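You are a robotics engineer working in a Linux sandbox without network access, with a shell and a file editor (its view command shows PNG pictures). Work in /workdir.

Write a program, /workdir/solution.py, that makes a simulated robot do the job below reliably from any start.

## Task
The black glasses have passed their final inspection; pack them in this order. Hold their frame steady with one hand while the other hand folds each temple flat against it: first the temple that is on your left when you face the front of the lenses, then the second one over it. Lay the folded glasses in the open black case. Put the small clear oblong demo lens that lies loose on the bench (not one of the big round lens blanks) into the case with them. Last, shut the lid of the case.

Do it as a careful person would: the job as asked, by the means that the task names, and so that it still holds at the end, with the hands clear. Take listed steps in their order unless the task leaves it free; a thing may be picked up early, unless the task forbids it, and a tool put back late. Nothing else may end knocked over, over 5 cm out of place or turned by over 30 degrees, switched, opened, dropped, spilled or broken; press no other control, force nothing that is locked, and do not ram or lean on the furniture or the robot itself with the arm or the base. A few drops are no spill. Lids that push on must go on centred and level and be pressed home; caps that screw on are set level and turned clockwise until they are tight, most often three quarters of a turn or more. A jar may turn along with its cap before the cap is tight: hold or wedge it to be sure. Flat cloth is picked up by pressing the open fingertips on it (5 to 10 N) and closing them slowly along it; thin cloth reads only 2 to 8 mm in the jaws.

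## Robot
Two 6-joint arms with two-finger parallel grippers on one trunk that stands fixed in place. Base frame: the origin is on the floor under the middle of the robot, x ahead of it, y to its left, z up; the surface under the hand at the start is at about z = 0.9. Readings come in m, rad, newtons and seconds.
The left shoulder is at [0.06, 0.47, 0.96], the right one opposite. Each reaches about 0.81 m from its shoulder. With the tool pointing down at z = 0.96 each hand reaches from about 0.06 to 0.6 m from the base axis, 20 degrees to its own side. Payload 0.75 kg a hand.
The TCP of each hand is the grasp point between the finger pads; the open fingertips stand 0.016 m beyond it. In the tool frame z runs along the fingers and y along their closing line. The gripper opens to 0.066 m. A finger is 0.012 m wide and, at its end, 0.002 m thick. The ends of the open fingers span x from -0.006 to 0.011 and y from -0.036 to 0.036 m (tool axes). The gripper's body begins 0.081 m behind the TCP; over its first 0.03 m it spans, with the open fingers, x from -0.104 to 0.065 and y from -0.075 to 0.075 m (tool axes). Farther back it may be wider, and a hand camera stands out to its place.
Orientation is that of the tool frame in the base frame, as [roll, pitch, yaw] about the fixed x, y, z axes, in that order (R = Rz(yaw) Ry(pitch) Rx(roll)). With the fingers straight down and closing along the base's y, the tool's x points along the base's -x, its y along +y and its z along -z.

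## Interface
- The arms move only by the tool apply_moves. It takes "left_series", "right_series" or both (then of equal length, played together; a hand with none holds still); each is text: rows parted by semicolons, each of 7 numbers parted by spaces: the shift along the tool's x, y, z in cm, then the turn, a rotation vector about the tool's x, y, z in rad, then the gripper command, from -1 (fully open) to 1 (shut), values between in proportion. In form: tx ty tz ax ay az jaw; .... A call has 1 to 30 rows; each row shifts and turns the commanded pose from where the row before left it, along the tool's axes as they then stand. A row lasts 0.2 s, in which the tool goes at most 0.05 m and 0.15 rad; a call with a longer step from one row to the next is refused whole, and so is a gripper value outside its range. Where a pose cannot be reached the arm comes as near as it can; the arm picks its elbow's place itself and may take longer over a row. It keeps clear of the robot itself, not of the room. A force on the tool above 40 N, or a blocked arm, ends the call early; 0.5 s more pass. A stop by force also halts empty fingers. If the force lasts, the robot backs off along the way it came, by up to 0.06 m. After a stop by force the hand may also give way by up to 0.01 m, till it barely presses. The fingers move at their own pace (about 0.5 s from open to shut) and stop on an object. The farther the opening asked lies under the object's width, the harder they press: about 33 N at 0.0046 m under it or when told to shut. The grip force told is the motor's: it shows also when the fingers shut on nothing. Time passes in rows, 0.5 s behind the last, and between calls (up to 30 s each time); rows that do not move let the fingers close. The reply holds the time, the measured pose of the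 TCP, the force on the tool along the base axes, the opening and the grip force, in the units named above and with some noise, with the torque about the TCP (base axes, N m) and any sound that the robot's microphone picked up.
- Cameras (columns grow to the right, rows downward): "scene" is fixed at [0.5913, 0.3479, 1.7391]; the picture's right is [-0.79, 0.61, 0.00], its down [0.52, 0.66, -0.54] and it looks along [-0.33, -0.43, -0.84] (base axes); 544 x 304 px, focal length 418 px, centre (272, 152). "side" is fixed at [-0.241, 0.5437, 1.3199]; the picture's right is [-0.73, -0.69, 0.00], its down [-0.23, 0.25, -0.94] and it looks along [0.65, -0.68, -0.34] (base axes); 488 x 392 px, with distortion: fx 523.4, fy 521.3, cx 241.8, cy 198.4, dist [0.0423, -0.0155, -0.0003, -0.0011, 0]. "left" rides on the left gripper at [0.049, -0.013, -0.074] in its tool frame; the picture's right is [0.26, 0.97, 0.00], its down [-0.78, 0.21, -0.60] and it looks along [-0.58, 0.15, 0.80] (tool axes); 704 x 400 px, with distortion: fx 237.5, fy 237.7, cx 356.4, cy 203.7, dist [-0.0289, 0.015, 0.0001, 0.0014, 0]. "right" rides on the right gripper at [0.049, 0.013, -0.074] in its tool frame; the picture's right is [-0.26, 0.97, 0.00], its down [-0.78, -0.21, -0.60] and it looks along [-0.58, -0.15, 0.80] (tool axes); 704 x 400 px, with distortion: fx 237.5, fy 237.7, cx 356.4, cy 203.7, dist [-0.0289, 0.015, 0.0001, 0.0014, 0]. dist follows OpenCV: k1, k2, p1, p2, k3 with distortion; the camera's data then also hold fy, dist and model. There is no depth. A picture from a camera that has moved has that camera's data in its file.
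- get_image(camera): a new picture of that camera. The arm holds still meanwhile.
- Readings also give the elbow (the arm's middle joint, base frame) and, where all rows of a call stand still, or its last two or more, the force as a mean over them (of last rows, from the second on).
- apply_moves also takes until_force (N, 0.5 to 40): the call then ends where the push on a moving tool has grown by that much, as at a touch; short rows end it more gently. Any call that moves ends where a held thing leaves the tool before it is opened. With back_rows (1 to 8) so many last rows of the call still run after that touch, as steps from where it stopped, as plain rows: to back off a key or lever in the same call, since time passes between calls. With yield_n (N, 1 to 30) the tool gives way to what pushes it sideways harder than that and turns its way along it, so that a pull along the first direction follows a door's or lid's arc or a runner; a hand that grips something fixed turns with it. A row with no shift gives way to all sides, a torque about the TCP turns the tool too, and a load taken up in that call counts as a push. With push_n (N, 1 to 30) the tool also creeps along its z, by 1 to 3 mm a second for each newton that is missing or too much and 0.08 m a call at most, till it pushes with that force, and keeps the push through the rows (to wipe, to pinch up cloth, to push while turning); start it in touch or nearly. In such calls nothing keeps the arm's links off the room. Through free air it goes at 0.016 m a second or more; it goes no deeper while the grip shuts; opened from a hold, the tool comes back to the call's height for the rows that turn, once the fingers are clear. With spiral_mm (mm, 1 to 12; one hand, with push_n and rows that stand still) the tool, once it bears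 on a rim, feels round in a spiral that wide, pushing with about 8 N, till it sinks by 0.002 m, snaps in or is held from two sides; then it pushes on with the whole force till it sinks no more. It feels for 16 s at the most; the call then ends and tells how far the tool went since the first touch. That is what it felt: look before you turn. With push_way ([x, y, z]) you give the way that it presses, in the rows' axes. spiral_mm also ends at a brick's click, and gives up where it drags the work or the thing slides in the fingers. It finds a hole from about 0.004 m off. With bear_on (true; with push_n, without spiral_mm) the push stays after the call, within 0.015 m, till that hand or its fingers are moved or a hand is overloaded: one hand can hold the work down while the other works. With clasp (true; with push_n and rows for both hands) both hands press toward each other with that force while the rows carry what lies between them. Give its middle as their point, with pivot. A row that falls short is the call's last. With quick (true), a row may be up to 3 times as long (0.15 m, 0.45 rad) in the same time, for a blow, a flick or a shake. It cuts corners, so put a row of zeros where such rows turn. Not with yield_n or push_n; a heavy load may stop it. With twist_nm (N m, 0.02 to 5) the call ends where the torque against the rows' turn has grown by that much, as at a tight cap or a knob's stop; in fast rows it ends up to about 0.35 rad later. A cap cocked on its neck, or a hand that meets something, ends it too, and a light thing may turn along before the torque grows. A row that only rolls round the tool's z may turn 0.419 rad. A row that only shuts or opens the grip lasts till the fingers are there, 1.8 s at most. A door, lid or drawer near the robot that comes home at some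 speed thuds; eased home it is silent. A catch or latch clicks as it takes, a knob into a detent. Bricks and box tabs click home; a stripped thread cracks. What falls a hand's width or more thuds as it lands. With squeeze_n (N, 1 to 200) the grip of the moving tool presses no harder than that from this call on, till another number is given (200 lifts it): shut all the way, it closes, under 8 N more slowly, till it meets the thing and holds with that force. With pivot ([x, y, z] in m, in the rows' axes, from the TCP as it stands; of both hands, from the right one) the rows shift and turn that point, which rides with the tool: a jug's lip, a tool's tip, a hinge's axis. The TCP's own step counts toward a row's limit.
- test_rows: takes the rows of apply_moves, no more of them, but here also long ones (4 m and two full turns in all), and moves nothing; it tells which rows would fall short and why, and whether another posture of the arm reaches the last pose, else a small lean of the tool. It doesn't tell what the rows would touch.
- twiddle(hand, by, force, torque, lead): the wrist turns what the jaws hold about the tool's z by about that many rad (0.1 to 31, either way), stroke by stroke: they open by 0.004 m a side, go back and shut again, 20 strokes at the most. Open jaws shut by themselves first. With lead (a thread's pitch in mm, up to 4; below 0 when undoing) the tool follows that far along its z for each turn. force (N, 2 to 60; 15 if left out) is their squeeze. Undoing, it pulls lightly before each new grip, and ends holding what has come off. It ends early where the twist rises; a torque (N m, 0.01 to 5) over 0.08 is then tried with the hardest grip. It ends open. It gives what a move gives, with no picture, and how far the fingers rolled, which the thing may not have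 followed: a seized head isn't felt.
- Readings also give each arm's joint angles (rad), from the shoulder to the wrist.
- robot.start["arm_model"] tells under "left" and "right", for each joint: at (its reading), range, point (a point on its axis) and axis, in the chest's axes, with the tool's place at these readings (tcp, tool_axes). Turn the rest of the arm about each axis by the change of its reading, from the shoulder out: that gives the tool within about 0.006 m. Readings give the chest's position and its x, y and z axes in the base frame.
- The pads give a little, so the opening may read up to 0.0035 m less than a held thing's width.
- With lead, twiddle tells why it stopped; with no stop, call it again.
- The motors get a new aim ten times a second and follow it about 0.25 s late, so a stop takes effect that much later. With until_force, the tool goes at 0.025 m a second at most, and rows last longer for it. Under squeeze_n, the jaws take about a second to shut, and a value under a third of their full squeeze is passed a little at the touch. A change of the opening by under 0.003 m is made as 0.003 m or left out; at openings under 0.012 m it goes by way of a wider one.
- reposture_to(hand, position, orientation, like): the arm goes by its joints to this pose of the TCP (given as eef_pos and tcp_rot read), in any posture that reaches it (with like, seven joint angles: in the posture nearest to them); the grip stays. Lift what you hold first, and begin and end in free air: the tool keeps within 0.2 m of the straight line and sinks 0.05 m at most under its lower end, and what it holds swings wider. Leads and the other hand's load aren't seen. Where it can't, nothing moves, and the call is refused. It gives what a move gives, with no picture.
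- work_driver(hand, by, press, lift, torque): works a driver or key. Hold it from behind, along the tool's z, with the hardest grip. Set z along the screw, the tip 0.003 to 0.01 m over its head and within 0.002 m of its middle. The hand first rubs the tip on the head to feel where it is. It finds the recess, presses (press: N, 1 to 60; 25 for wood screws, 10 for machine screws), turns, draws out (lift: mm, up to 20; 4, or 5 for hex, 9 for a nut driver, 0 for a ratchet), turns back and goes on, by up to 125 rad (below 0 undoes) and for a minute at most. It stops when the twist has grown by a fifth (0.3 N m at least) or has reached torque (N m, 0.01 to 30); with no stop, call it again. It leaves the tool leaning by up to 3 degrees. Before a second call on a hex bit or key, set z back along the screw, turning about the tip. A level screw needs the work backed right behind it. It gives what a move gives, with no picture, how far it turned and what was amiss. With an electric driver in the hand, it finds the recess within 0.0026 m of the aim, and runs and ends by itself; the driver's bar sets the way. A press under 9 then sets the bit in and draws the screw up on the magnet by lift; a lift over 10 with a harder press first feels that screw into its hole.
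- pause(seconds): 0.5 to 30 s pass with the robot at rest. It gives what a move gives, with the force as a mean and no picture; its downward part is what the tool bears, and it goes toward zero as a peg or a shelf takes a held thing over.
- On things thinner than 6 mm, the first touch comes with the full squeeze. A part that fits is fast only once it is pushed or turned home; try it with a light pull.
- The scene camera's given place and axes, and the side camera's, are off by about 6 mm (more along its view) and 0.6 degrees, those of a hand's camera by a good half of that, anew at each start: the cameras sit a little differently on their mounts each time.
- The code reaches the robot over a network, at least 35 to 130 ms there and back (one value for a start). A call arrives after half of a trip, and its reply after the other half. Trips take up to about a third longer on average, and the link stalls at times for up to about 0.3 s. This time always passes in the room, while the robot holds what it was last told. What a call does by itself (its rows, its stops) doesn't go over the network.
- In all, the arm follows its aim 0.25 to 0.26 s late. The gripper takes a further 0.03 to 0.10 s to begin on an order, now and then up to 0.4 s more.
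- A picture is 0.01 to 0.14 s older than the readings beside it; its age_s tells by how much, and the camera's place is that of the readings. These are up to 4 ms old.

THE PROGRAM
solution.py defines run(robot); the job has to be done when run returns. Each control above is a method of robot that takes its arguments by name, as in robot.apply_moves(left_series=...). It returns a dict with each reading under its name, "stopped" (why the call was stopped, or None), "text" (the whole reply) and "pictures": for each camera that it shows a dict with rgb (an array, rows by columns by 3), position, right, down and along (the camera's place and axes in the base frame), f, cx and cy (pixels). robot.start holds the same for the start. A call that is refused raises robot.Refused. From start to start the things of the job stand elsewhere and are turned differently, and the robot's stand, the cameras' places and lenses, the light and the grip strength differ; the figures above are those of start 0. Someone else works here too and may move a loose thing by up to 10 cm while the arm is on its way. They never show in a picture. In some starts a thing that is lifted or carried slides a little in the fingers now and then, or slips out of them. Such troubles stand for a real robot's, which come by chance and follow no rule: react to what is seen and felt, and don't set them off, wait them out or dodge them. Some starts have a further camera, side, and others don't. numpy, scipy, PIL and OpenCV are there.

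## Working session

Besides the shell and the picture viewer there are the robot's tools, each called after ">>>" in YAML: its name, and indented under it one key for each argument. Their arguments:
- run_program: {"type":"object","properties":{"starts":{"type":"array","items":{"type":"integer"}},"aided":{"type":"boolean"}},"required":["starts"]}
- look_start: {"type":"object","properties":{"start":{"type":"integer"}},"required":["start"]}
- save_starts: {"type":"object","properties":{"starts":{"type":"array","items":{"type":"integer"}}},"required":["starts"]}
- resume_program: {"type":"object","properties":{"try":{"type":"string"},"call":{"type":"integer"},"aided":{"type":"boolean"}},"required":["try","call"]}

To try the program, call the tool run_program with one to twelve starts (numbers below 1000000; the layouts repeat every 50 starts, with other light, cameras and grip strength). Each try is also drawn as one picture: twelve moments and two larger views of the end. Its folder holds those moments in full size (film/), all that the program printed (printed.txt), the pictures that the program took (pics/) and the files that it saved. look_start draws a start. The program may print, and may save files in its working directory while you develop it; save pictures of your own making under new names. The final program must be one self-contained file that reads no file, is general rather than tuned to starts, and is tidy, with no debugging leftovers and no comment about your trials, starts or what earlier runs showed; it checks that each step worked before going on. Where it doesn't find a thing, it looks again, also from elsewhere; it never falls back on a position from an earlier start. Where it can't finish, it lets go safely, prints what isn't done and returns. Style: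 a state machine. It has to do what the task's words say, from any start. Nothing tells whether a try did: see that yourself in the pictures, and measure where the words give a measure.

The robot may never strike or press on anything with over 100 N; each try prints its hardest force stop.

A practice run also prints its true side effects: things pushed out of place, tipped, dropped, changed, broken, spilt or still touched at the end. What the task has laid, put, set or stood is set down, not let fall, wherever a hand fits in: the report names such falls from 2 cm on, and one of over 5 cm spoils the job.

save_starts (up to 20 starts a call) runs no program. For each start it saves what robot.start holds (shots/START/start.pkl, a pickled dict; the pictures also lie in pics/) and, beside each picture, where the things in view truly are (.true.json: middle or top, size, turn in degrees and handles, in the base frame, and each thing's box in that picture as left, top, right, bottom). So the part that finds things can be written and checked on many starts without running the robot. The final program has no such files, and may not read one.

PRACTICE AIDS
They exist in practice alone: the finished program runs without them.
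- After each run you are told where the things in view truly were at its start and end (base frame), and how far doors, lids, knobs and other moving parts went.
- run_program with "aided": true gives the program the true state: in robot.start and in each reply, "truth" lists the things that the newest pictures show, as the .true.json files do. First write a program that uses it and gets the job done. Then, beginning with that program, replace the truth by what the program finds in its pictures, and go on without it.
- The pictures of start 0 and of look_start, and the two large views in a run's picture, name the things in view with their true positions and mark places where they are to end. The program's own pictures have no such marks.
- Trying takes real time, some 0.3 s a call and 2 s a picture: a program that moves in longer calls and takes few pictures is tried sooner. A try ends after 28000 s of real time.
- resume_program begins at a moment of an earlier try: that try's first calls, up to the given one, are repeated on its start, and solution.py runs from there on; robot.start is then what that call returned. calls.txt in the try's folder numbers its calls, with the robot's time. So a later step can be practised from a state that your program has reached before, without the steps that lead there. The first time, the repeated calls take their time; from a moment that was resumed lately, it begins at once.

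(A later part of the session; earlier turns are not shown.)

>>> run_program:
  starts: [11,13,14,15,16,17,18,19,20,21]
  aided: true

```text
start 11: the program ran to its end; ended at 347 s after 217 calls; force stops 0; side effects: none; picture: runs/024_start11/film.png
truly, at the start (base frame, m): glasses middle [0.424, -0.037, 0.918], turned -95.0 degrees; left temple middle [0.501, 0.026, 0.907], turned to 0.0 degrees (shut 0.0, open 89.0); right temple middle [0.488, -0.113, 0.907], turned to 0.0 degrees (shut 0.0, open 89.0); black glasses case top [0.507, 0.305, 0.903], turned -8.0 degrees; demo lens middle [0.532, -0.277, 0.902], turned -110.0 degrees; glasses case middle [0.507, 0.307, 0.915], turned -8.0 degrees; black case lid middle [0.518, 0.382, 0.946], turned to 138.0 degrees (shut 0.0, open 138.0); spray button middle [0.67, 0.114, 0.982], slid to -0.0 (shut 0.0, open 0.005); lens spray middle [0.67, 0.114, 0.938], turned -90.0 degrees
truly, at the end (base frame, m): glasses middle [0.508, 0.309, 0.921], turned 172.0 degrees; left temple middle [0.508, 0.299, 0.91], turned to 89.0 degrees (shut 0.0, open 89.0); right temple middle [0.503, 0.295, 0.91], turned to 85.2 degrees (shut 0.0, open 89.0); black glasses case top [0.506, 0.296, 0.903], turned -8.0 degrees; demo lens middle [0.505, 0.283, 0.911], turned 173.0 degrees; glasses case middle [0.507, 0.298, 0.915], turned -8.0 degrees; black case lid middle [0.507, 0.297, 0.944], turned to 0.2 degrees (shut 0.0, open 138.0); lens cloth middle [0.462, -0.575, 0.901], its own corners [[0.45, -0.501, 0.903], [0.398, -0.615, 0.902], [0.473, -0.647, 0.903], [0.523, -0.534, 0.9]], 97% lying open; order card middle [0.641, -0.467, 1.148], turned -89.0 degrees; used lens block middle [0.534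, -0.605, 0.904], turned -90.0 degrees
truly, parts that move: left temple turns from 0 (shut) to 89 (open) degrees: 0 at the start, 0 to 89 on the way, 89 at the end; right temple turns from 0 (shut) to 89 (open) degrees: 0 at the start, 0 to 85.2 on the way, 85.2 at the end; black case lid turns from 0 (shut) to 138 (open) degrees: 138 at the start, 0.2 to 138 on the way, 0.2 at the end; spray button slides from 0 (shut) to 5 (open) mm: -0 at the start, -0 to -0 on the way, -0 at the end; pliers handle turns from 0 (shut) to 30 (open) degrees: 0 at the start, 0 to 0 on the way, 0 at the end; edger window slides from 0 (shut) to 200 (open) mm: -0 at the start, -0 to -0 on the way, -0 at the end; edger start button slides from 0 (shut) to 2 (open) mm: -0 at the start, -0 to -0 on the way, -0 at the end
TAKE_LENS: lost track of the demo lens: seen elsewhere
The glasses and the lens are packed.

start 13: the program ran to its end; ended at 306 s after 192 calls; force stops 0; side effects: none; picture: runs/024_start13/film.png
truly, at the start (base frame, m): glasses middle [0.291, -0.03, 0.918], turned -105.0 degrees; left temple middle [0.378, 0.018, 0.907], turned to 0.0 degrees (shut 0.0, open 89.0); right temple middle [0.341, -0.116, 0.907], turned to 0.0 degrees (shut 0.0, open 89.0); black glasses case top [0.44, 0.222, 0.903], turned -137.0 degrees; demo lens middle [0.38, -0.287, 0.902], turned 13.0 degrees; glasses case middle [0.441, 0.221, 0.915], turned -137.0 degrees; black case lid middle [0.493, 0.166, 0.946], turned to 138.0 degrees (shut 0.0, open 138.0); order card middle [0.541, -0.467, 1.148], turned -89.0 degrees; lens cloth middle [0.362, -0.575, 0.901], its own corners [[0.35, -0.501, 0.903], [0.298, -0.615, 0.902], [0.373, -0.647, 0.903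], [0.423, -0.534, 0.9]], 97% lying open; used lens block middle [0.434, -0.605, 0.904], turned -90.0 degrees; spray button middle [0.57, 0.114, 0.982], slid to -0.0 (shut 0.0, open 0.005); lens spray middle [0.57, 0.114, 0.938], turned -90.0 degrees; lens envelope middle [0.548, 0.022, 0.9], turned -92.0 degrees; lid middle [0.656, 0.05, 1.037], turned -82.0 degrees; lens envelope middle [0.547, -0.07, 0.9], turned -91.0 degrees; precision screwdriver middle [0.609, 0.072, 0.904], turned -29.0 degrees
truly, at the end (base frame, m): glasses middle [0.425, 0.23, 0.921], turned -137.0 degrees; left temple middle [0.434, 0.224, 0.91], turned to 89.0 degrees (shut 0.0, open 89.0); right temple middle [0.433, 0.218, 0.91], turned to 85.2 degrees (shut 0.0, open 89.0); black glasses case top [0.435, 0.226, 0.903], turned -137.0 degrees; demo lens middle [0.448, 0.214, 0.911], turned 47.0 degrees; glasses case middle [0.436, 0.225, 0.915], turned -137.0 degrees; black case lid middle [0.435, 0.225, 0.944], turned to 0.2 degrees (shut 0.0, open 138.0); lens cloth middle [0.362, -0.575, 0.901], its own corners [[0.35, -0.501, 0.903], [0.298, -0.615, 0.902], [0.373, -0.647, 0.903], [0.423, -0.534, 0.9]], 97% lying open; order card middle [0.541, -0.467, 1.148], turned -89.0 degrees; used lens block middle [0.434, -0.605, 0.904], turned -90.0 degrees; spray button middle [0.57, 0.114, 0.982], slid to -0.0 (shut 0.0, open 0.005); lens spray middle [0.57, 0.114, 0.938], turned -90.0 degrees
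truly, parts that move: left temple turns from 0 (shut) to 89 (open) degrees: 0 at the start, 0 to 89 on the way, 89 at the end; right temple turns from 0 (shut) to 89 (open) degrees: 0 at the start, 0 to 85.2 on the way, 85.2 at the end; black case lid turns from 0 (shut) to 138 (open) degrees: 138 at the start, 0.2 to 138 on the way, 0.2 at the end; spray button slides from 0 (shut) to 5 (open) mm: -0 at the start, -0 to -0 on the way, -0 at the end; pliers handle turns from 0 (shut) to 30 (open) degrees: 0 at the start, 0 to 0 on the way, 0 at the end; edger window slides from 0 (shut) to 200 (open) mm: -0 at the start, -0 to -0 on the way, -0 at the end
TAKE_LENS: lost track of the demo lens: seen elsewhere
The glasses and the lens are packed.

start 14: the program ran to its end; ended at 346 s after 214 calls; force stops 0; side effects: none; picture: runs/024_start14/film.png
truly, at the start (base frame, m): glasses middle [0.295, -0.096, 0.918], turned -94.0 degrees; left temple middle [0.37, -0.031, 0.907], turned to 0.0 degrees (shut 0.0, open 89.0); right temple middle [0.361, -0.171, 0.907], turned to 0.0 degrees (shut 0.0, open 89.0); black glasses case top [0.376, 0.2, 0.903], turned 63.0 degrees; demo lens middle [0.398, -0.357, 0.902], turned 54.0 degrees; glasses case middle [0.375, 0.201, 0.915], turned 63.0 degrees; black case lid middle [0.307, 0.235, 0.946], turned to 138.0 degrees (shut 0.0, open 138.0); spray button middle [0.57, 0.014, 0.982], slid to -0.0 (shut 0.0, open 0.005); lens envelope middle [0.547, -0.17, 0.9], turned -92.0 degrees; lens envelope middle [0.548, -0.078, 0.9], turned -92.0 degrees; lens spray middle [0.57, 0.014, 0.938], turned -90.0 degrees; lid middle [0.656, -0.05, 1.037], turned -82.0 degrees; rinse bottle middle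 [0.656, -0.05, 0.97], turned -82.0 degrees; precision screwdriver middle [0.609, -0.028, 0.904], turned -29.0 degrees
truly, at the end (base frame, m): glasses middle [0.384, 0.194, 0.921], turned 59.0 degrees; left temple middle [0.374, 0.198, 0.91], turned to 89.0 degrees (shut 0.0, open 89.0); right temple middle [0.373, 0.204, 0.91], turned to 85.2 degrees (shut 0.0, open 89.0); black glasses case top [0.375, 0.201, 0.903], turned 61.0 degrees; demo lens middle [0.36, 0.209, 0.91], turned -118.0 degrees; glasses case middle [0.374, 0.202, 0.915], turned 61.0 degrees; black case lid middle [0.375, 0.202, 0.944], turned to 0.2 degrees (shut 0.0, open 138.0); paper towel middle [0.467, 0.54, 0.902], its own corners [[0.383, 0.653, 0.904], [0.374, 0.435, 0.901], [0.551, 0.427, 0.9], [0.56, 0.646, 0.9]], 100% lying open; order card middle [0.541, -0.567, 1.148], turned -89.0 degrees; lens cloth middle [0.362, -0.675, 0.901], its own corners [[0.35, -0.601, 0.903], [0.298, -0.715, 0.902], [0.373, -0.747, 0.903], [0.422, -0.634, 0.9]], 97% lying open; lens envelope middle [0.547, -0.17, 0.9], turned -92.0 degrees; backing strip middle [0.634, -0.296, 0.9], turned -94.0 degrees; edger window middle [0.621, 0.547, 1.207], slid to -0.0 (shut 0.0, open 0.2); pliers handle middle [0.639, -0.295, 0.905], turned to 0.0 degrees (shut 0.0, open 30.0)
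truly, parts that move: left temple turns from 0 (shut) to 89 (open) degrees: 0 at the start, 0 to 89 on the way, 89 at the end; right temple turns from 0 (shut) to 89 (open) degrees: 0 at the start, 0 to 85.2 on the way, 85.2 at the end; black case lid turns from 0 (shut) to 138 (open) degrees: 138 at the start, 0.2 to 138 on the way, 0.2 at the end; spray button slides from 0 (shut) to 5 (open) mm: -0 at the start, -0 to -0 on the way, -0 at the end; pliers handle turns from 0 (shut) to 30 (open) degrees: 0 at the start, 0 to 0 on the way, 0 at the end; edger window slides from 0 (shut) to 200 (open) mm: -0 at the start, -0 to -0 on the way, -0 at the end; edger start button slides from 0 (shut) to 2 (open) mm: -0 at the start, -0 to -0 on the way, -0 at the end
TAKE_LENS: lost track of the demo lens: not seen in place
SHUT_LID: lost track of the case: not seen in place
SHUT_LID: lost track of the case: not seen in place
SHUT_LID: lost track of the case: not seen in place
The glasses and the lens are packed.

start 15: the program ran to its end; ended at 326 s after 190 calls; force stops 0; side effects: none; picture: runs/024_start15/film.png
truly, at the start (base frame, m): glasses middle [0.492, -0.064, 0.918], turned 107.0 degrees; left temple middle [0.444, -0.152, 0.907], turned to 0.0 degrees (shut 0.0, open 89.0); right temple middle [0.404, -0.017, 0.907], turned to 0.0 degrees (shut 0.0, open 89.0); black glasses case top [0.507, 0.21, 0.903], turned -92.0 degrees; demo lens middle [0.414, -0.197, 0.902], turned 173.0 degrees; glasses case middle [0.509, 0.21, 0.915], turned -92.0 degrees; black case lid middle [0.584, 0.207, 0.946], turned to 138.0 degrees (shut 0.0, open 138.0); spray button middle [0.62, 0.064, 0.982], slid to -0.0 (shut 0.0, open 0.005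); lens spray middle [0.62, 0.064, 0.938], turned -90.0 degrees; lens envelope middle [0.597, -0.12, 0.9], turned -92.0 degrees; lens envelope middle [0.598, -0.028, 0.9], turned -92.0 degrees
truly, at the end (base frame, m): glasses middle [0.525, 0.206, 0.921], turned 92.0 degrees; left temple middle [0.515, 0.204, 0.91], turned to 89.0 degrees (shut 0.0, open 89.0); right temple middle [0.51, 0.208, 0.91], turned to 85.2 degrees (shut 0.0, open 89.0); black glasses case top [0.508, 0.208, 0.903], turned -92.0 degrees; demo lens middle [0.495, 0.213, 0.91], turned -85.0 degrees; glasses case middle [0.51, 0.207, 0.915], turned -92.0 degrees; black case lid middle [0.509, 0.207, 0.944], turned to 0.2 degrees (shut 0.0, open 138.0); lens cloth middle [0.412, -0.625, 0.901], its own corners [[0.4, -0.551, 0.903], [0.348, -0.665, 0.902], [0.423, -0.697, 0.903], [0.472, -0.584, 0.9]], 97% lying open; order card middle [0.591, -0.517, 1.148], turned -89.0 degrees; paper towel middle [0.517, 0.59, 0.902], its own corners [[0.433, 0.703, 0.904], [0.424, 0.485, 0.901], [0.601, 0.477, 0.9], [0.61, 0.696, 0.9]], 100% lying open
truly, parts that move: left temple turns from 0 (shut) to 89 (open) degrees: 0 at the start, 0 to 89 on the way, 89 at the end; right temple turns from 0 (shut) to 89 (open) degrees: 0 at the start, 0 to 85.2 on the way, 85.2 at the end; black case lid turns from 0 (shut) to 138 (open) degrees: 138 at the start, 0.2 to 138 on the way, 0.2 at the end; spray button slides from 0 (shut) to 5 (open) mm: -0 at the start, -0 to -0 on the way, -0 at the end; pliers handle turns from 0 (shut) to 30 (open) degrees: 0 at the start, 0 to 0 on the way, 0 at the end; edger window slides from 0 (shut) to 200 (open) mm: -0 at the start, -0 to -0 on the way, -0 at the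 end; edger start button slides from 0 (shut) to 2 (open) mm: -0 at the start, -0 to -0 on the way, -0 at the end
The glasses and the lens are packed.

start 16: the program ran to its end; ended at 326 s after 194 calls; force stops 0; side effects: none; picture: runs/024_start16/film.png
truly, at the start (base frame, m): glasses middle [0.374, -0.041, 0.918], turned -109.0 degrees; left temple middle [0.464, 0.001, 0.907], turned to 0.0 degrees (shut 0.0, open 89.0); right temple middle [0.418, -0.131, 0.907], turned to 0.0 degrees (shut 0.0, open 89.0); black glasses case top [0.507, 0.262, 0.903], turned -62.0 degrees; demo lens middle [0.451, -0.222, 0.902], turned 30.0 degrees; glasses case middle [0.508, 0.263, 0.915], turned -62.0 degrees; black case lid middle [0.575, 0.298, 0.946], turned to 138.0 degrees (shut 0.0, open 138.0); spray button middle [0.62, 0.064, 0.982], slid to -0.0 (shut 0.0, open 0.005); lens envelope middle [0.597, -0.12, 0.9], turned -92.0 degrees; lens envelope middle [0.598, -0.028, 0.9], turned -92.0 degrees; lens spray middle [0.62, 0.064, 0.938], turned -90.0 degrees
truly, at the end (base frame, m): glasses middle [0.5, 0.261, 0.921], turned -65.0 degrees; left temple middle [0.509, 0.267, 0.91], turned to 89.0 degrees (shut 0.0, open 89.0); right temple middle [0.514, 0.265, 0.91], turned to 85.2 degrees (shut 0.0, open 89.0); black glasses case top [0.51, 0.265, 0.903], turned -63.0 degrees; demo lens middle [0.527, 0.272, 0.91], turned -62.0 degrees; glasses case middle [0.511, 0.266, 0.915], turned -63.0 degrees; black case lid middle [0.511, 0.266, 0.944], turned to 0.2 degrees (shut 0.0, open 138.0); lens cloth middle [0.412, -0.625, 0.901], its own corners [[0.4, -0.551, 0.903], [0.348, -0.665, 0.902], [0.423, -0.697, 0.903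], [0.472, -0.584, 0.9]], 97% lying open; order card middle [0.591, -0.517, 1.148], turned -89.0 degrees; paper towel middle [0.517, 0.59, 0.902], its own corners [[0.433, 0.703, 0.904], [0.424, 0.485, 0.901], [0.601, 0.477, 0.9], [0.61, 0.696, 0.9]], 100% lying open
truly, parts that move: left temple turns from 0 (shut) to 89 (open) degrees: 0 at the start, 0 to 89 on the way, 89 at the end; right temple turns from 0 (shut) to 89 (open) degrees: 0 at the start, 0 to 85.2 on the way, 85.2 at the end; black case lid turns from 0 (shut) to 138 (open) degrees: 138 at the start, 0.2 to 138 on the way, 0.2 at the end; spray button slides from 0 (shut) to 5 (open) mm: -0 at the start, -0 to -0 on the way, -0 at the end; pliers handle turns from 0 (shut) to 30 (open) degrees: 0 at the start, 0 to 0 on the way, 0 at the end; edger window slides from 0 (shut) to 200 (open) mm: -0 at the start, -0 to -0 on the way, -0 at the end; edger start button slides from 0 (shut) to 2 (open) mm: -0 at the start, -0 to -0 on the way, -0 at the end
The glasses and the lens are packed.

start 17: the program ran to its end; ended at 286 s after 156 calls; force stops 0; side effects: none; picture: runs/024_start17/film.png
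truly, at the start (base frame, m): glasses middle [0.438, -0.128, 0.918], turned 127.0 degrees; left temple middle [0.423, -0.227, 0.907], turned to 0.0 degrees (shut 0.0, open 89.0); right temple middle [0.339, -0.114, 0.907], turned to 0.0 degrees (shut 0.0, open 89.0); black glasses case top [0.369, 0.095, 0.903], turned -1.0 degrees; demo lens middle [0.37, -0.327, 0.902], turned 53.0 degrees; glasses case middle [0.369, 0.097, 0.915], turned -1.0 degrees; black case lid middle [0.371, 0.172, 0.946], turned to 138.0 degrees (shut 0.0, open 138.0); paper towel middle [0.467, 0.54, 0.902], its own corners [[0.383, 0.653, 0.904], [0.374, 0.435, 0.901], [0.551, 0.427, 0.9], [0.56, 0.646, 0.9]], 100% lying open; edger window middle [0.621, 0.547, 1.207], slid to -0.0 (shut 0.0, open 0.2); lens envelope middle [0.547, -0.17, 0.9], turned -92.0 degrees; lens envelope middle [0.548, -0.078, 0.9], turned -92.0 degrees; spray button middle [0.57, 0.014, 0.982], slid to -0.0 (shut 0.0, open 0.005); lid middle [0.656, -0.05, 1.037], turned -82.0 degrees; lens spray middle [0.57, 0.014, 0.938], turned -90.0 degrees; order card middle [0.541, -0.567, 1.148], turned -89.0 degrees; backing strip middle [0.634, -0.296, 0.9], turned -94.0 degrees
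truly, at the end (base frame, m): glasses middle [0.38, 0.101, 0.921], turned 179.0 degrees; left temple middle [0.382, 0.09, 0.91], turned to 89.0 degrees (shut 0.0, open 89.0); right temple middle [0.377, 0.086, 0.91], turned to 85.2 degrees (shut 0.0, open 89.0); black glasses case top [0.372, 0.089, 0.903], turned 0.0 degrees; demo lens middle [0.372, 0.076, 0.911], turned -180.0 degrees; glasses case middle [0.373, 0.09, 0.915], turned 0.0 degrees; black case lid middle [0.373, 0.09, 0.944], turned to 0.2 degrees (shut 0.0, open 138.0); paper towel middle [0.467, 0.54, 0.902], its own corners [[0.383, 0.653, 0.904], [0.374, 0.435, 0.901], [0.551, 0.427, 0.9], [0.56, 0.646, 0.9]], 100% lying open; order card middle [0.541, -0.567, 1.148], turned -89.0 degrees; lens cloth middle [0.362, -0.675, 0.901], its own corners [[0.35, -0.601, 0.903], [0.298, -0.715, 0.902], [0.373, -0.747, 0.903], [0.422, -0.634, 0.9]], 97% lying open; lens envelope middle [0.547, -0.17, 0.9], turned -92.0 degrees; edger window middle [0.621, 0.547, 1.207], slid to -0.0 (shut 0.0, open 0.2); backing strip middle [0.634, -0.296, 0.9], turned -94.0 degrees; pliers handle middle [0.639, -0.295, 0.905], turned to 0.0 degrees (shut 0.0, open 30.0)
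truly, parts that move: left temple turns from 0 (shut) to 89 (open) degrees: 0 at the start, 0 to 89 on the way, 89 at the end; right temple turns from 0 (shut) to 89 (open) degrees: 0 at the start, 0 to 85.3 on the way, 85.2 at the end; black case lid turns from 0 (shut) to 138 (open) degrees: 138 at the start, 0.2 to 138 on the way, 0.2 at the end; edger window slides from 0 (shut) to 200 (open) mm: -0 at the start, -0 to -0 on the way, -0 at the end; spray button slides from 0 (shut) to 5 (open) mm: -0 at the start, -0 to -0 on the way, -0 at the end; pliers handle turns from 0 (shut) to 30 (open) degrees: 0 at the start, 0 to 0 on the way, 0 at the end
The glasses and the lens are packed.

start 18: the program ran to its end; ended at 441 s after 281 calls; force stops 0; side effects: case was pushed out of place; picture: runs/024_start18/film.png
truly, at the start (base frame, m): glasses middle [0.358, -0.014, 0.918], turned -87.0 degrees; left temple middle [0.425, 0.06, 0.907], turned to 0.0 degrees (shut 0.0, open 89.0); right temple middle [0.433, -0.08, 0.907], turned to 0.0 degrees (shut 0.0, open 89.0); black glasses case top [0.493, 0.163, 0.903], turned 49.0 degrees; demo lens middle [0.483, -0.188, 0.902], turned -157.0 degrees; glasses case middle [0.492, 0.164, 0.915], turned 49.0 degrees; black case lid middle [0.435, 0.214, 0.946], turned to 138.0 degrees (shut 0.0, open 138.0); spray button middle [0.67, 0.114, 0.982], slid to -0.0 (shut 0.0, open 0.005); lens spray middle [0.67, 0.114, 0.938], turned -90.0 degrees
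truly, at the end (base frame, m): glasses middle [0.427, 0.228, 0.911], turned 43.0 degrees; left temple middle [0.418, 0.236, 0.922], turned to 89.0 degrees (shut 0.0, open 89.0); right temple middle [0.421, 0.238, 0.926], turned to 85.2 degrees (shut 0.0, open 89.0); black glasses case top [0.431, 0.226, 0.903], turned 42.0 degrees; demo lens middle [0.428, 0.245, 0.931], turned 32.0 degrees; glasses case middle [0.43, 0.227, 0.915], turned 42.0 degrees; black case lid middle [0.43, 0.227, 0.944], turned to 0.2 degrees (shut 0.0, open 138.0); lens cloth middle [0.462, -0.575, 0.901], its own corners [[0.45, -0.501, 0.903], [0.398, -0.615, 0.902], [0.473, -0.647, 0.903], [0.523, -0.534, 0.9]], 97% lying open; order card middle [0.641, -0.467, 1.148], turned -89.0 degrees; used lens block middle [0.534, -0.605, 0.904], turned -90.0 degrees
truly, parts that move: left temple turns from 0 (shut) to 89 (open) degrees: 0 at the start, 0 to 89 on the way, 89 at the end; right temple turns from 0 (shut) to 89 (open) degrees: 0 at the start, 0 to 85.2 on the way, 85.2 at the end; black case lid turns from 0 (shut) to 138 (open) degrees: 138 at the start, 0.2 to 138 on the way, 0.2 at the end; spray button slides from 0 (shut) to 5 (open) mm: -0 at the start, -0 to -0 on the way, -0 at the end; pliers handle turns from 0 (shut) to 30 (open) degrees: 0 at the start, 0 to 0 on the way, 0 at the end
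TAKE_LENS: the grip has missed: the fingers stopped 0 mm apart
STOW_LENS: a move was cut short: stopped in row 7 (left hand): the held thing left the tool; the commanded pose is now the measured one
RECOVER: lost track of the demo lens: slipped out of the fingers
SHUT_LID: lost track of the case: not seen in place
SHUT_LID: lost track of the case: not seen in place
The glasses and the lens are packed.

start 19: the program ran to its end; ended at 327 s after 205 calls; force stops 0; side effects: none; picture: runs/024_start19/film.png
truly, at the start (base frame, m): glasses middle [0.296, -0.111, 0.918], turned -79.0 degrees; left temple middle [0.353, -0.029, 0.907], turned to 0.0 degrees (shut 0.0, open 89.0); right temple middle [0.379, -0.167, 0.907], turned to 0.0 degrees (shut 0.0, open 89.0); black glasses case top [0.45, 0.189, 0.903], turned -26.0 degrees; demo lens middle [0.373, -0.2, 0.902], turned -30.0 degrees; glasses case middle [0.451, 0.19, 0.915], turned -26.0 degrees; black case lid middle [0.484, 0.258, 0.946], turned to 138.0 degrees (shut 0.0, open 138.0); spray button middle [0.57, 0.014, 0.982], slid to -0.0 (shut 0.0, open 0.005); lens envelope middle [0.548, -0.078, 0.9], turned -92.0 degrees; lens envelope middle [0.547, -0.17, 0.9], turned -91.0 degrees; lens spray middle [0.57, 0.014, 0.938], turned -90.0 degrees; lid middle [0.656, -0.05, 1.037], turned -82.0 degrees; rinse bottle middle [0.656, -0.05, 0.97], turned -82.0 degrees; precision screwdriver middle [0.609, -0.028, 0.904], turned -29.0 degrees
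truly, at the end (base frame, m): glasses middle [0.435, 0.172, 0.921], turned -24.0 degrees; left temple middle [0.438, 0.183, 0.91], turned to 89.0 degrees (shut 0.0, open 89.0); right temple middle [0.443, 0.185, 0.91], turned to 85.1 degrees (shut 0.0, open 89.0); black glasses case top [0.433, 0.161, 0.903], turned -29.0 degrees; demo lens middle [0.429, 0.186, 0.915], turned 151.0 degrees; glasses case middle [0.434, 0.163, 0.915], turned -29.0 degrees; black case lid middle [0.434, 0.162, 0.944], turned to 0.2 degrees (shut 0.0, open 138.0); paper towel middle [0.467, 0.541, 0.902], its own corners [[0.383, 0.653, 0.904], [0.374, 0.435, 0.901], [0.55, 0.427, 0.9], [0.56, 0.646, 0.9]], 100% lying open; order card middle [0.541, -0.567, 1.148], turned -89.0 degrees; lens cloth middle [0.362, -0.675, 0.901], its own corners [[0.35, -0.601, 0.903], [0.298, -0.715, 0.902], [0.373, -0.747, 0.903], [0.423, -0.634, 0.9]], 97% lying open; lens envelope middle [0.547, -0.17, 0.9], turned -91.0 degrees; edger window middle [0.621, 0.547, 1.207], slid to -0.0 (shut 0.0, open 0.2); backing strip middle [0.634, -0.296, 0.9], turned -94.0 degrees; pliers handle middle [0.639, -0.295, 0.905], turned to 0.0 degrees (shut 0.0, open 30.0)
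truly, parts that move: left temple turns from 0 (shut) to 89 (open) degrees: 0 at the start, 0 to 89 on the way, 89 at the end; right temple turns from 0 (shut) to 89 (open) degrees: 0 at the start, 0 to 85.2 on the way, 85.1 at the end; black case lid turns from 0 (shut) to 138 (open) degrees: 138 at the start, 0.2 to 138 on the way, 0.2 at the end; spray button slides from 0 (shut) to 5 (open) mm: -0 at the start, -0 to -0 on the way, -0 at the end; pliers handle turns from 0 (shut) to 30 (open) degrees: 0 at the start, 0 to 0 on the way, 0 at the end; edger window slides from 0 (shut) to 200 (open) mm: -0 at the start, -0 to -0 on the way, -0 at the end; edger start button slides from 0 (shut) to 2 (open) mm: -0 at the start, -0 to -0 on the way, -0 at the end
The glasses and the lens are packed.

start 20: the program ran to its end; ended at 340 s after 207 calls; force stops 0; side effects: none; picture: runs/024_start20/film.png
truly, at the start (base frame, m): glasses middle [0.371, -0.027, 0.918], turned -46.0 degrees; left temple middle [0.374, 0.073, 0.907], turned to 0.0 degrees (shut 0.0, open 89.0); right temple middle [0.471, -0.028, 0.907], turned to 0.0 degrees (shut 0.0, open 89.0); black glasses case top [0.512, 0.16, 0.903], turned 169.0 degrees; demo lens middle [0.43, -0.227, 0.902], turned -114.0 degrees; glasses case middle [0.512, 0.158, 0.915], turned 169.0 degrees; black case lid middle [0.498, 0.084, 0.946], turned to 138.0 degrees (shut 0.0, open 138.0); order card middle [0.591, -0.517, 1.148], turned -89.0 degrees; lens cloth middle [0.412, -0.625, 0.901], its own corners [[0.4, -0.551, 0.903], [0.348, -0.665, 0.902], [0.423, -0.697, 0.903], [0.473, -0.584, 0.9]], 97% lying open; used lens block middle [0.484, -0.655, 0.904], turned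 -90.0 degrees; spray button middle [0.62, 0.064, 0.982], slid to -0.0 (shut 0.0, open 0.005); lens spray middle [0.62, 0.064, 0.938], turned -90.0 degrees
truly, at the end (base frame, m): glasses middle [0.507, 0.161, 0.921], turned -4.0 degrees; left temple middle [0.506, 0.172, 0.91], turned to 89.0 degrees (shut 0.0, open 89.0); right temple middle [0.511, 0.176, 0.91], turned to 85.2 degrees (shut 0.0, open 89.0); black glasses case top [0.51, 0.169, 0.903], turned 174.0 degrees; demo lens middle [0.514, 0.182, 0.912], turned 174.0 degrees; glasses case middle [0.51, 0.167, 0.915], turned 174.0 degrees; black case lid middle [0.51, 0.168, 0.944], turned to -0.0 degrees (shut 0.0, open 138.0); lens cloth middle [0.412, -0.625, 0.901], its own corners [[0.4, -0.551, 0.903], [0.348, -0.665, 0.902], [0.423, -0.697, 0.903], [0.473, -0.584, 0.9]], 97% lying open; order card middle [0.591, -0.517, 1.148], turned -89.0 degrees; paper towel middle [0.517, 0.591, 0.902], its own corners [[0.433, 0.703, 0.904], [0.424, 0.485, 0.901], [0.6, 0.477, 0.9], [0.61, 0.696, 0.9]], 100% lying open; used lens block middle [0.484, -0.655, 0.904], turned -90.0 degrees
truly, parts that move: left temple turns from 0 (shut) to 89 (open) degrees: 0 at the start, 0 to 89 on the way, 89 at the end; right temple turns from 0 (shut) to 89 (open) degrees: 0 at the start, 0 to 85.2 on the way, 85.2 at the end; black case lid turns from 0 (shut) to 138 (open) degrees: 138 at the start, -0 to 138 on the way, -0 at the end; spray button slides from 0 (shut) to 5 (open) mm: -0 at the start, -0 to -0 on the way, -0 at the end; pliers handle turns from 0 (shut) to 30 (open) degrees: 0 at the start, 0 to 0 on the way, 0 at the end
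STOW_LENS: lost track of the demo lens: not seen in the case
The glasses and the lens are packed.

start 21: the program ran to its end; ended at 296 s after 169 calls; force stops 0; side effects: none; picture: runs/024_start21/film.png
truly, at the start (base frame, m): glasses middle [0.398, 0.06, 0.918], turned -104.0 degrees; left temple middle [0.484, 0.111, 0.907], turned to 0.0 degrees (shut 0.0, open 89.0); right temple middle [0.451, -0.025, 0.907], turned to 0.0 degrees (shut 0.0, open 89.0); black glasses case top [0.45, 0.264, 0.903], turned -19.0 degrees; demo lens middle [0.476, -0.222, 0.902], turned -162.0 degrees; glasses case middle [0.45, 0.266, 0.915], turned -19.0 degrees; black case lid middle [0.475, 0.337, 0.946], turned to 138.0 degrees (shut 0.0, open 138.0); lens cloth middle [0.412, -0.525, 0.901], its own corners [[0.4, -0.451, 0.903], [0.348, -0.565, 0.902], [0.423, -0.597, 0.903], [0.473, -0.484, 0.9]], 97% lying open; order card middle [0.591, -0.417, 1.148], turned -89.0 degrees; used lens block middle [0.484, -0.555, 0.904], turned -90.0 degrees; spray button middle [0.62, 0.164, 0.982], slid to -0.0 (shut 0.0, open 0.005); lens spray middle [0.62, 0.164, 0.938], turned -90.0 degrees; lens envelope middle [0.598, 0.072, 0.9], turned -92.0 degrees
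truly, at the end (base frame, m): glasses middle [0.455, 0.272, 0.921], turned 162.0 degrees; left temple middle [0.453, 0.262, 0.91], turned to 89.0 degrees (shut 0.0, open 89.0); right temple middle [0.448, 0.259, 0.91], turned to 85.2 degrees (shut 0.0, open 89.0); black glasses case top [0.451, 0.262, 0.903], turned -19.0 degrees; demo lens middle [0.447, 0.249, 0.911], turned 162.0 degrees; glasses case middle [0.451, 0.263, 0.915], turned -19.0 degrees; black case lid middle [0.451, 0.263, 0.944], turned to 0.2 degrees (shut 0.0, open 138.0); lens cloth middle [0.412, -0.525, 0.901], its own corners [[0.4, -0.451, 0.903], [0.348, -0.565, 0.902], [0.423, -0.597, 0.903], [0.473, -0.484, 0.9]], 97% lying open; used lens block middle [0.484, -0.555, 0.904], turned -90.0 degrees; order card middle [0.591, -0.417, 1.148], turned -89.0 degrees; spray button middle [0.62, 0.164, 0.982], slid to -0.0 (shut 0.0, open 0.005)
truly, parts that move: left temple turns from 0 (shut) to 89 (open) degrees: 0 at the start, 0 to 89 on the way, 89 at the end; right temple turns from 0 (shut) to 89 (open) degrees: 0 at the start, 0 to 85.2 on the way, 85.2 at the end; black case lid turns from 0 (shut) to 138 (open) degrees: 138 at the start, 0.2 to 138 on the way, 0.2 at the end; spray button slides from 0 (shut) to 5 (open) mm: -0 at the start, -0 to -0 on the way, -0 at the end; pliers handle turns from 0 (shut) to 30 (open) degrees: 0 at the start, 0 to 0 on the way, 0 at the end; edger window slides from 0 (shut) to 200 (open) mm: -0 at the start, -0 to -0 on the way, -0 at the end
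The glasses and the lens are packed.
```

```bash
cd /workdir; ls; ls dev dev/parts runs | head -150; wc -l dev/parts/*
```

```text
__pycache__
dev
pics
runs
shots
solution.py
start0
dev:
V0.pkl
V3.pkl
V8.pkl
apex.py
ba.py
cal.py
common.py
ed.py
errfit.py
fit_case.py
fit_case2.py
fit_gl.py
fit_lens.py
fitg.py
gl0.npy
gl8.npy
gp.npy
grip.py
hull.py
kin.py
lagfit.py
lib.py
m.png
m2.png
mk.sh
ortho_case.py
parts
parts_v0
parts_v1
parts_v2
probe1.py
probe2.py
probe3.py
probe4.py
probe5.py
probe6.py
probe_common.py
room.py
room0.pkl
sheet.py
spy.py
station.py
station2.py
survey_design.py
t_c.py
t_calls.py
t_dbg.py
t_fall.py
t_fit.py
t_fold.py
t_force.py
t_grips.py
t_in.py
t_lid.py
t_lidreach.py
t_map.py
t_pack.py
t_plan.py
t_real.py
t_search.py
t_survey.py
t_survey2.py
t_survey3.py
t_tip.py
tr.sh
vol.py
x_brisk.py
x_lens.py
x_lid.py

dev/parts:
p1_geometry.py
p2_arm.py
p3_camera.py
p4_room.py
p5_things.py
p6_planner.py
p7_skills.py
p8_job.py

runs:
003_start0
004_start0
004_start3
004_start8
005_start8
006_start8
007_start0
008_start0
009_start0
010_start0
011_start0
012_start0
013_start0
014_start0
014_start26
014_start7
015_start0
016_start0
016_start1
017_start1
017_start2
017_start3
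017_start4
018_start3
019_start3
020_start1
021_start10
021_start2
021_start36
021_start4
022_start11
022_start12
022_start36
022_start5
022_start6
022_start7
022_start8
022_start9
023_start12
024_start11
024_start13
024_start14
024_start15
024_start16
024_start17
024_start18
024_start19
024_start20
024_start21
  127 dev/parts/p1_geometry.py
  245 dev/parts/p2_arm.py
  185 dev/parts/p3_camera.py
   71 dev/parts/p4_room.py
  353 dev/parts/p5_things.py
  444 dev/parts/p6_planner.py
  318 dev/parts/p7_skills.py
  194 dev/parts/p8_job.py
 1937 total
```

```bash
cd /workdir/dev; cat parts/p8_job*; cat tr.sh; cat mk.sh
```

```text
# ---------------------------------------------------------------- the job

class State(enum.Enum):
    SURVEY = enum.auto()
    TAKE_GLASSES = enum.auto()
    FOLD_FIRST = enum.auto()
    FOLD_SECOND = enum.auto()
    STOW_GLASSES = enum.auto()
    TAKE_LENS = enum.auto()
    STOW_LENS = enum.auto()
    RAISE_LID = enum.auto()
    SHUT_LID = enum.auto()
    RIGHT_CASE = enum.auto()
    SET_DOWN = enum.auto()
    RECOVER = enum.auto()
    LOOK_AGAIN = enum.auto()
    FINISH = enum.auto()
    DONE = enum.auto()


class Job:
    """The state machine. Each state is a method that does its step and returns the next state."""

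    VISITS = {State.SURVEY: 2, State.SHUT_LID: 5, State.LOOK_AGAIN: 5, State.RECOVER: 30}  # allowed; 12 for any other state

    def __init__(self, robot):
        self.robot = robot
        self.body = Body(robot)
        self.hands = Hands(self.body)
        self.errand = None  # what the latest thing was taken for

    @property
    def plan(self):
        return self.hands.plan

    def run(self):
        state, visits = State.SURVEY, collections.Counter()
        while state is not State.DONE:
            visits[state] += 1
            if visits[state] > self.VISITS.get(state, 12):
                state = State.FINISH
            try:
                state = getattr(self, state.name.lower())()
            except (Setback, self.robot.Refused) as trouble:
                print(f"{state.name}: {trouble}")
                state = State.LOOK_AGAIN if isinstance(trouble, Blocked) else State.RECOVER

    def next_step(self):
        """The state that follows from how things stand."""
        plan = self.plan
        case = plan.things[Case]
        due = next((kind for kind in (Glasses, Lens) if kind not in plan.packed), None)
        for load in plan.held.values():
            spot = self.errand.spot
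            if case.tipped or type(load) is not due or spot and (load.ready or not spot.ready):
                return State.SET_DOWN
            if not load.ready:
                return State.FOLD_SECOND if load.folded(LEFT_TEMPLE) else State.FOLD_FIRST
            return State.STOW_GLASSES if due is Glasses else State.STOW_LENS
        if case.tipped:
            return State.RIGHT_CASE
        if due:
            return State.TAKE_GLASSES if due is Glasses else State.TAKE_LENS
        lid = case.angles[0]
        return State.RAISE_LID if lid > rad(92) else State.SHUT_LID if lid > 0 else State.FINISH

    def survey(self):
        self.hands.survey()
        return State.RECOVER if self.hands.missing else self.next_step()

    def take(self, kind):
        self.errand = self.plan.errand(self.plan.things[kind])
        self.hands.pick(self.errand.arm, kind, self.errand.grip)
        return self.next_step()

    def take_glasses(self):
        return self.take(Glasses)

    def take_lens(self):
        return self.take(Lens)

    def set_down(self):
        arm = self.errand.arm
        self.hands.park(self.body.other(arm))
        self.hands.set_down(arm, self.plan.free_spot(arm, self.errand.spot))
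        return self.next_step()

    def fold(self, temple):
        holder = self.errand.arm
        load = self.plan.held[holder]
        if self.plan.slant(holder, holder.joints, load, temple)[1] <= 0:
            station = self.plan.station(holder, load)[0]
            if station is None:
                return State.SET_DOWN
            self.hands.park(self.body.other(holder))
            self.hands.travel(holder, station)
        self.hands.fold(holder, temple)
        return self.next_step()

    def fold_first(self):
        return self.fold(LEFT_TEMPLE)

    def fold_second(self):
        return self.fold(RIGHT_TEMPLE)

    def stow(self):
        """Lay the load in the case, or down again if the grip does not suit the case."""
        arm, plan = self.errand.arm, self.plan
        if plan.stowage(arm, plan.held[arm], -0.004)[0] is not None:
            self.hands.refit_load(arm, self.hands.inspect(arm, Case, 2)[-1])
        berth = plan.stowage(arm, plan.held[arm], -0.004)[0]
        if berth is None:
            return State.SET_DOWN
        self.hands.stow(arm, *berth)
        self.hands.check_packed(arm)
        return self.next_step()

    stow_glasses = stow_lens = stow

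    def right_case(self):
        """Bring a case that has tipped onto its lid back onto its bottom."""
        self.hands.push(self.plan.rim_sweep)
        self.plan.note(self.plan.things[Case].standing(Case.OPEN))
        self.hands.measure_lid()
        return self.next_step()

    def raise_lid(self):
        """Turn the lid past upright in the fingers: a push on it as it lies back would only shove the case."""
        now = self.plan.things[Case].angles[0]
        goals = [(rad(76), 0.0), (rad(82), 0.0), (rad(88), 0.0), (rad(88), 0.025)]
        goals += [(now - stroke, 0.0) for stroke in rad([35, 20]) if now - stroke > rad(88)]
        turning = self.plan.lid_turn(goals)
        if turning is None:
            if now < rad(102):
                return State.SHUT_LID
            raise Blocked("there is no clear grip on the lid")
        self.hands.turn_lid(*turning)
        self.hands.measure_lid()
        return self.next_step()

    def shut_lid(self):
        self.hands.push(self.plan.lid_sweep)
        self.hands.measure_lid()
        return self.next_step()

    def recover(self):
        """Get the hands clear, find what has gone from its place, and go on from there."""
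        hands = self.hands
        if self.plan is None:
            return State.SURVEY
        for arm in self.body.arms[::-1]:
            hands.draw_back(arm)
        for arm in list(self.plan.held):
            hands.refit_load(arm, self.body.look(arm))
        for kind in (Case, Glasses, Lens):
            if kind in hands.missing:
                hands.find(kind)
        return self.next_step()

    def look_again(self):
        """Map the bench round the things from close by, and make do with a narrower margin."""
        room = self.plan.room
        room.margin = max(room.margin - 0.004, 0.0)
        for thing in list(self.plan.things.values()):
            if type(thing) not in self.plan.packed:
                room.carve(self.hands.look_round(self.hands.nearest(thing.middle()), thing.points(), 3))
        room.leave_out(self.plan.things.values())
        return State.RECOVER

    def finish(self):
        """Let go of what is still held, take the hands away, and say what is left undone."""
        undone = self.undone()
        for arm in self.body.arms[::-1] if self.plan else ():
            try:
                if arm in self.plan.held:
                    self.hands.set_down(arm, self.plan.free_spot(arm))
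                self.hands.park(arm)
            except (Setback, self.robot.Refused) as trouble:
                print(f"FINISH: {trouble}")
        print("Not done: " + ", ".join(undone) + "." if undone else "The glasses and the lens are packed.")
        return State.DONE

    def undone(self):
        packed = self.plan.packed if self.plan else ()
        case = self.plan.things.get(Case) if self.plan else None
        steps = {"folding and packing the glasses": Glasses in packed, "packing the demo lens": Lens in packed,
                 "shutting the lid": case is not None and case.angles[0] <= 0}
        return [step for step, done in steps.items() if not done]


def run(robot):
    Job(robot).run()
#!/bin/bash
# tr.sh run from to [width]
awk -v a=${2:-0} -v b=${3:-9999} '$1>=a && $1<=b' /workdir/runs/$1/trace.txt | sed -E 's/ +/ /g; s/\[ /[/g; s/ \]/]/g; s/\.0 / /g; s/\. / /g; s/ang \[\] //' | cut -c1-${4:-170}
#!/bin/bash
# mk.sh [run call [exp.py]] : traced build;  mk.sh final : the clean program
cd /workdir/dev
if [ "$1" = final ]; then cat parts/p* > ../solution.py; else cat parts/p* spy.py $3 > ../solution.py; [ -n "$2" ] && echo "RESUME=('$1',$2)" >> ../solution.py; fi
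python3 -m py_compile ../solution.py
```

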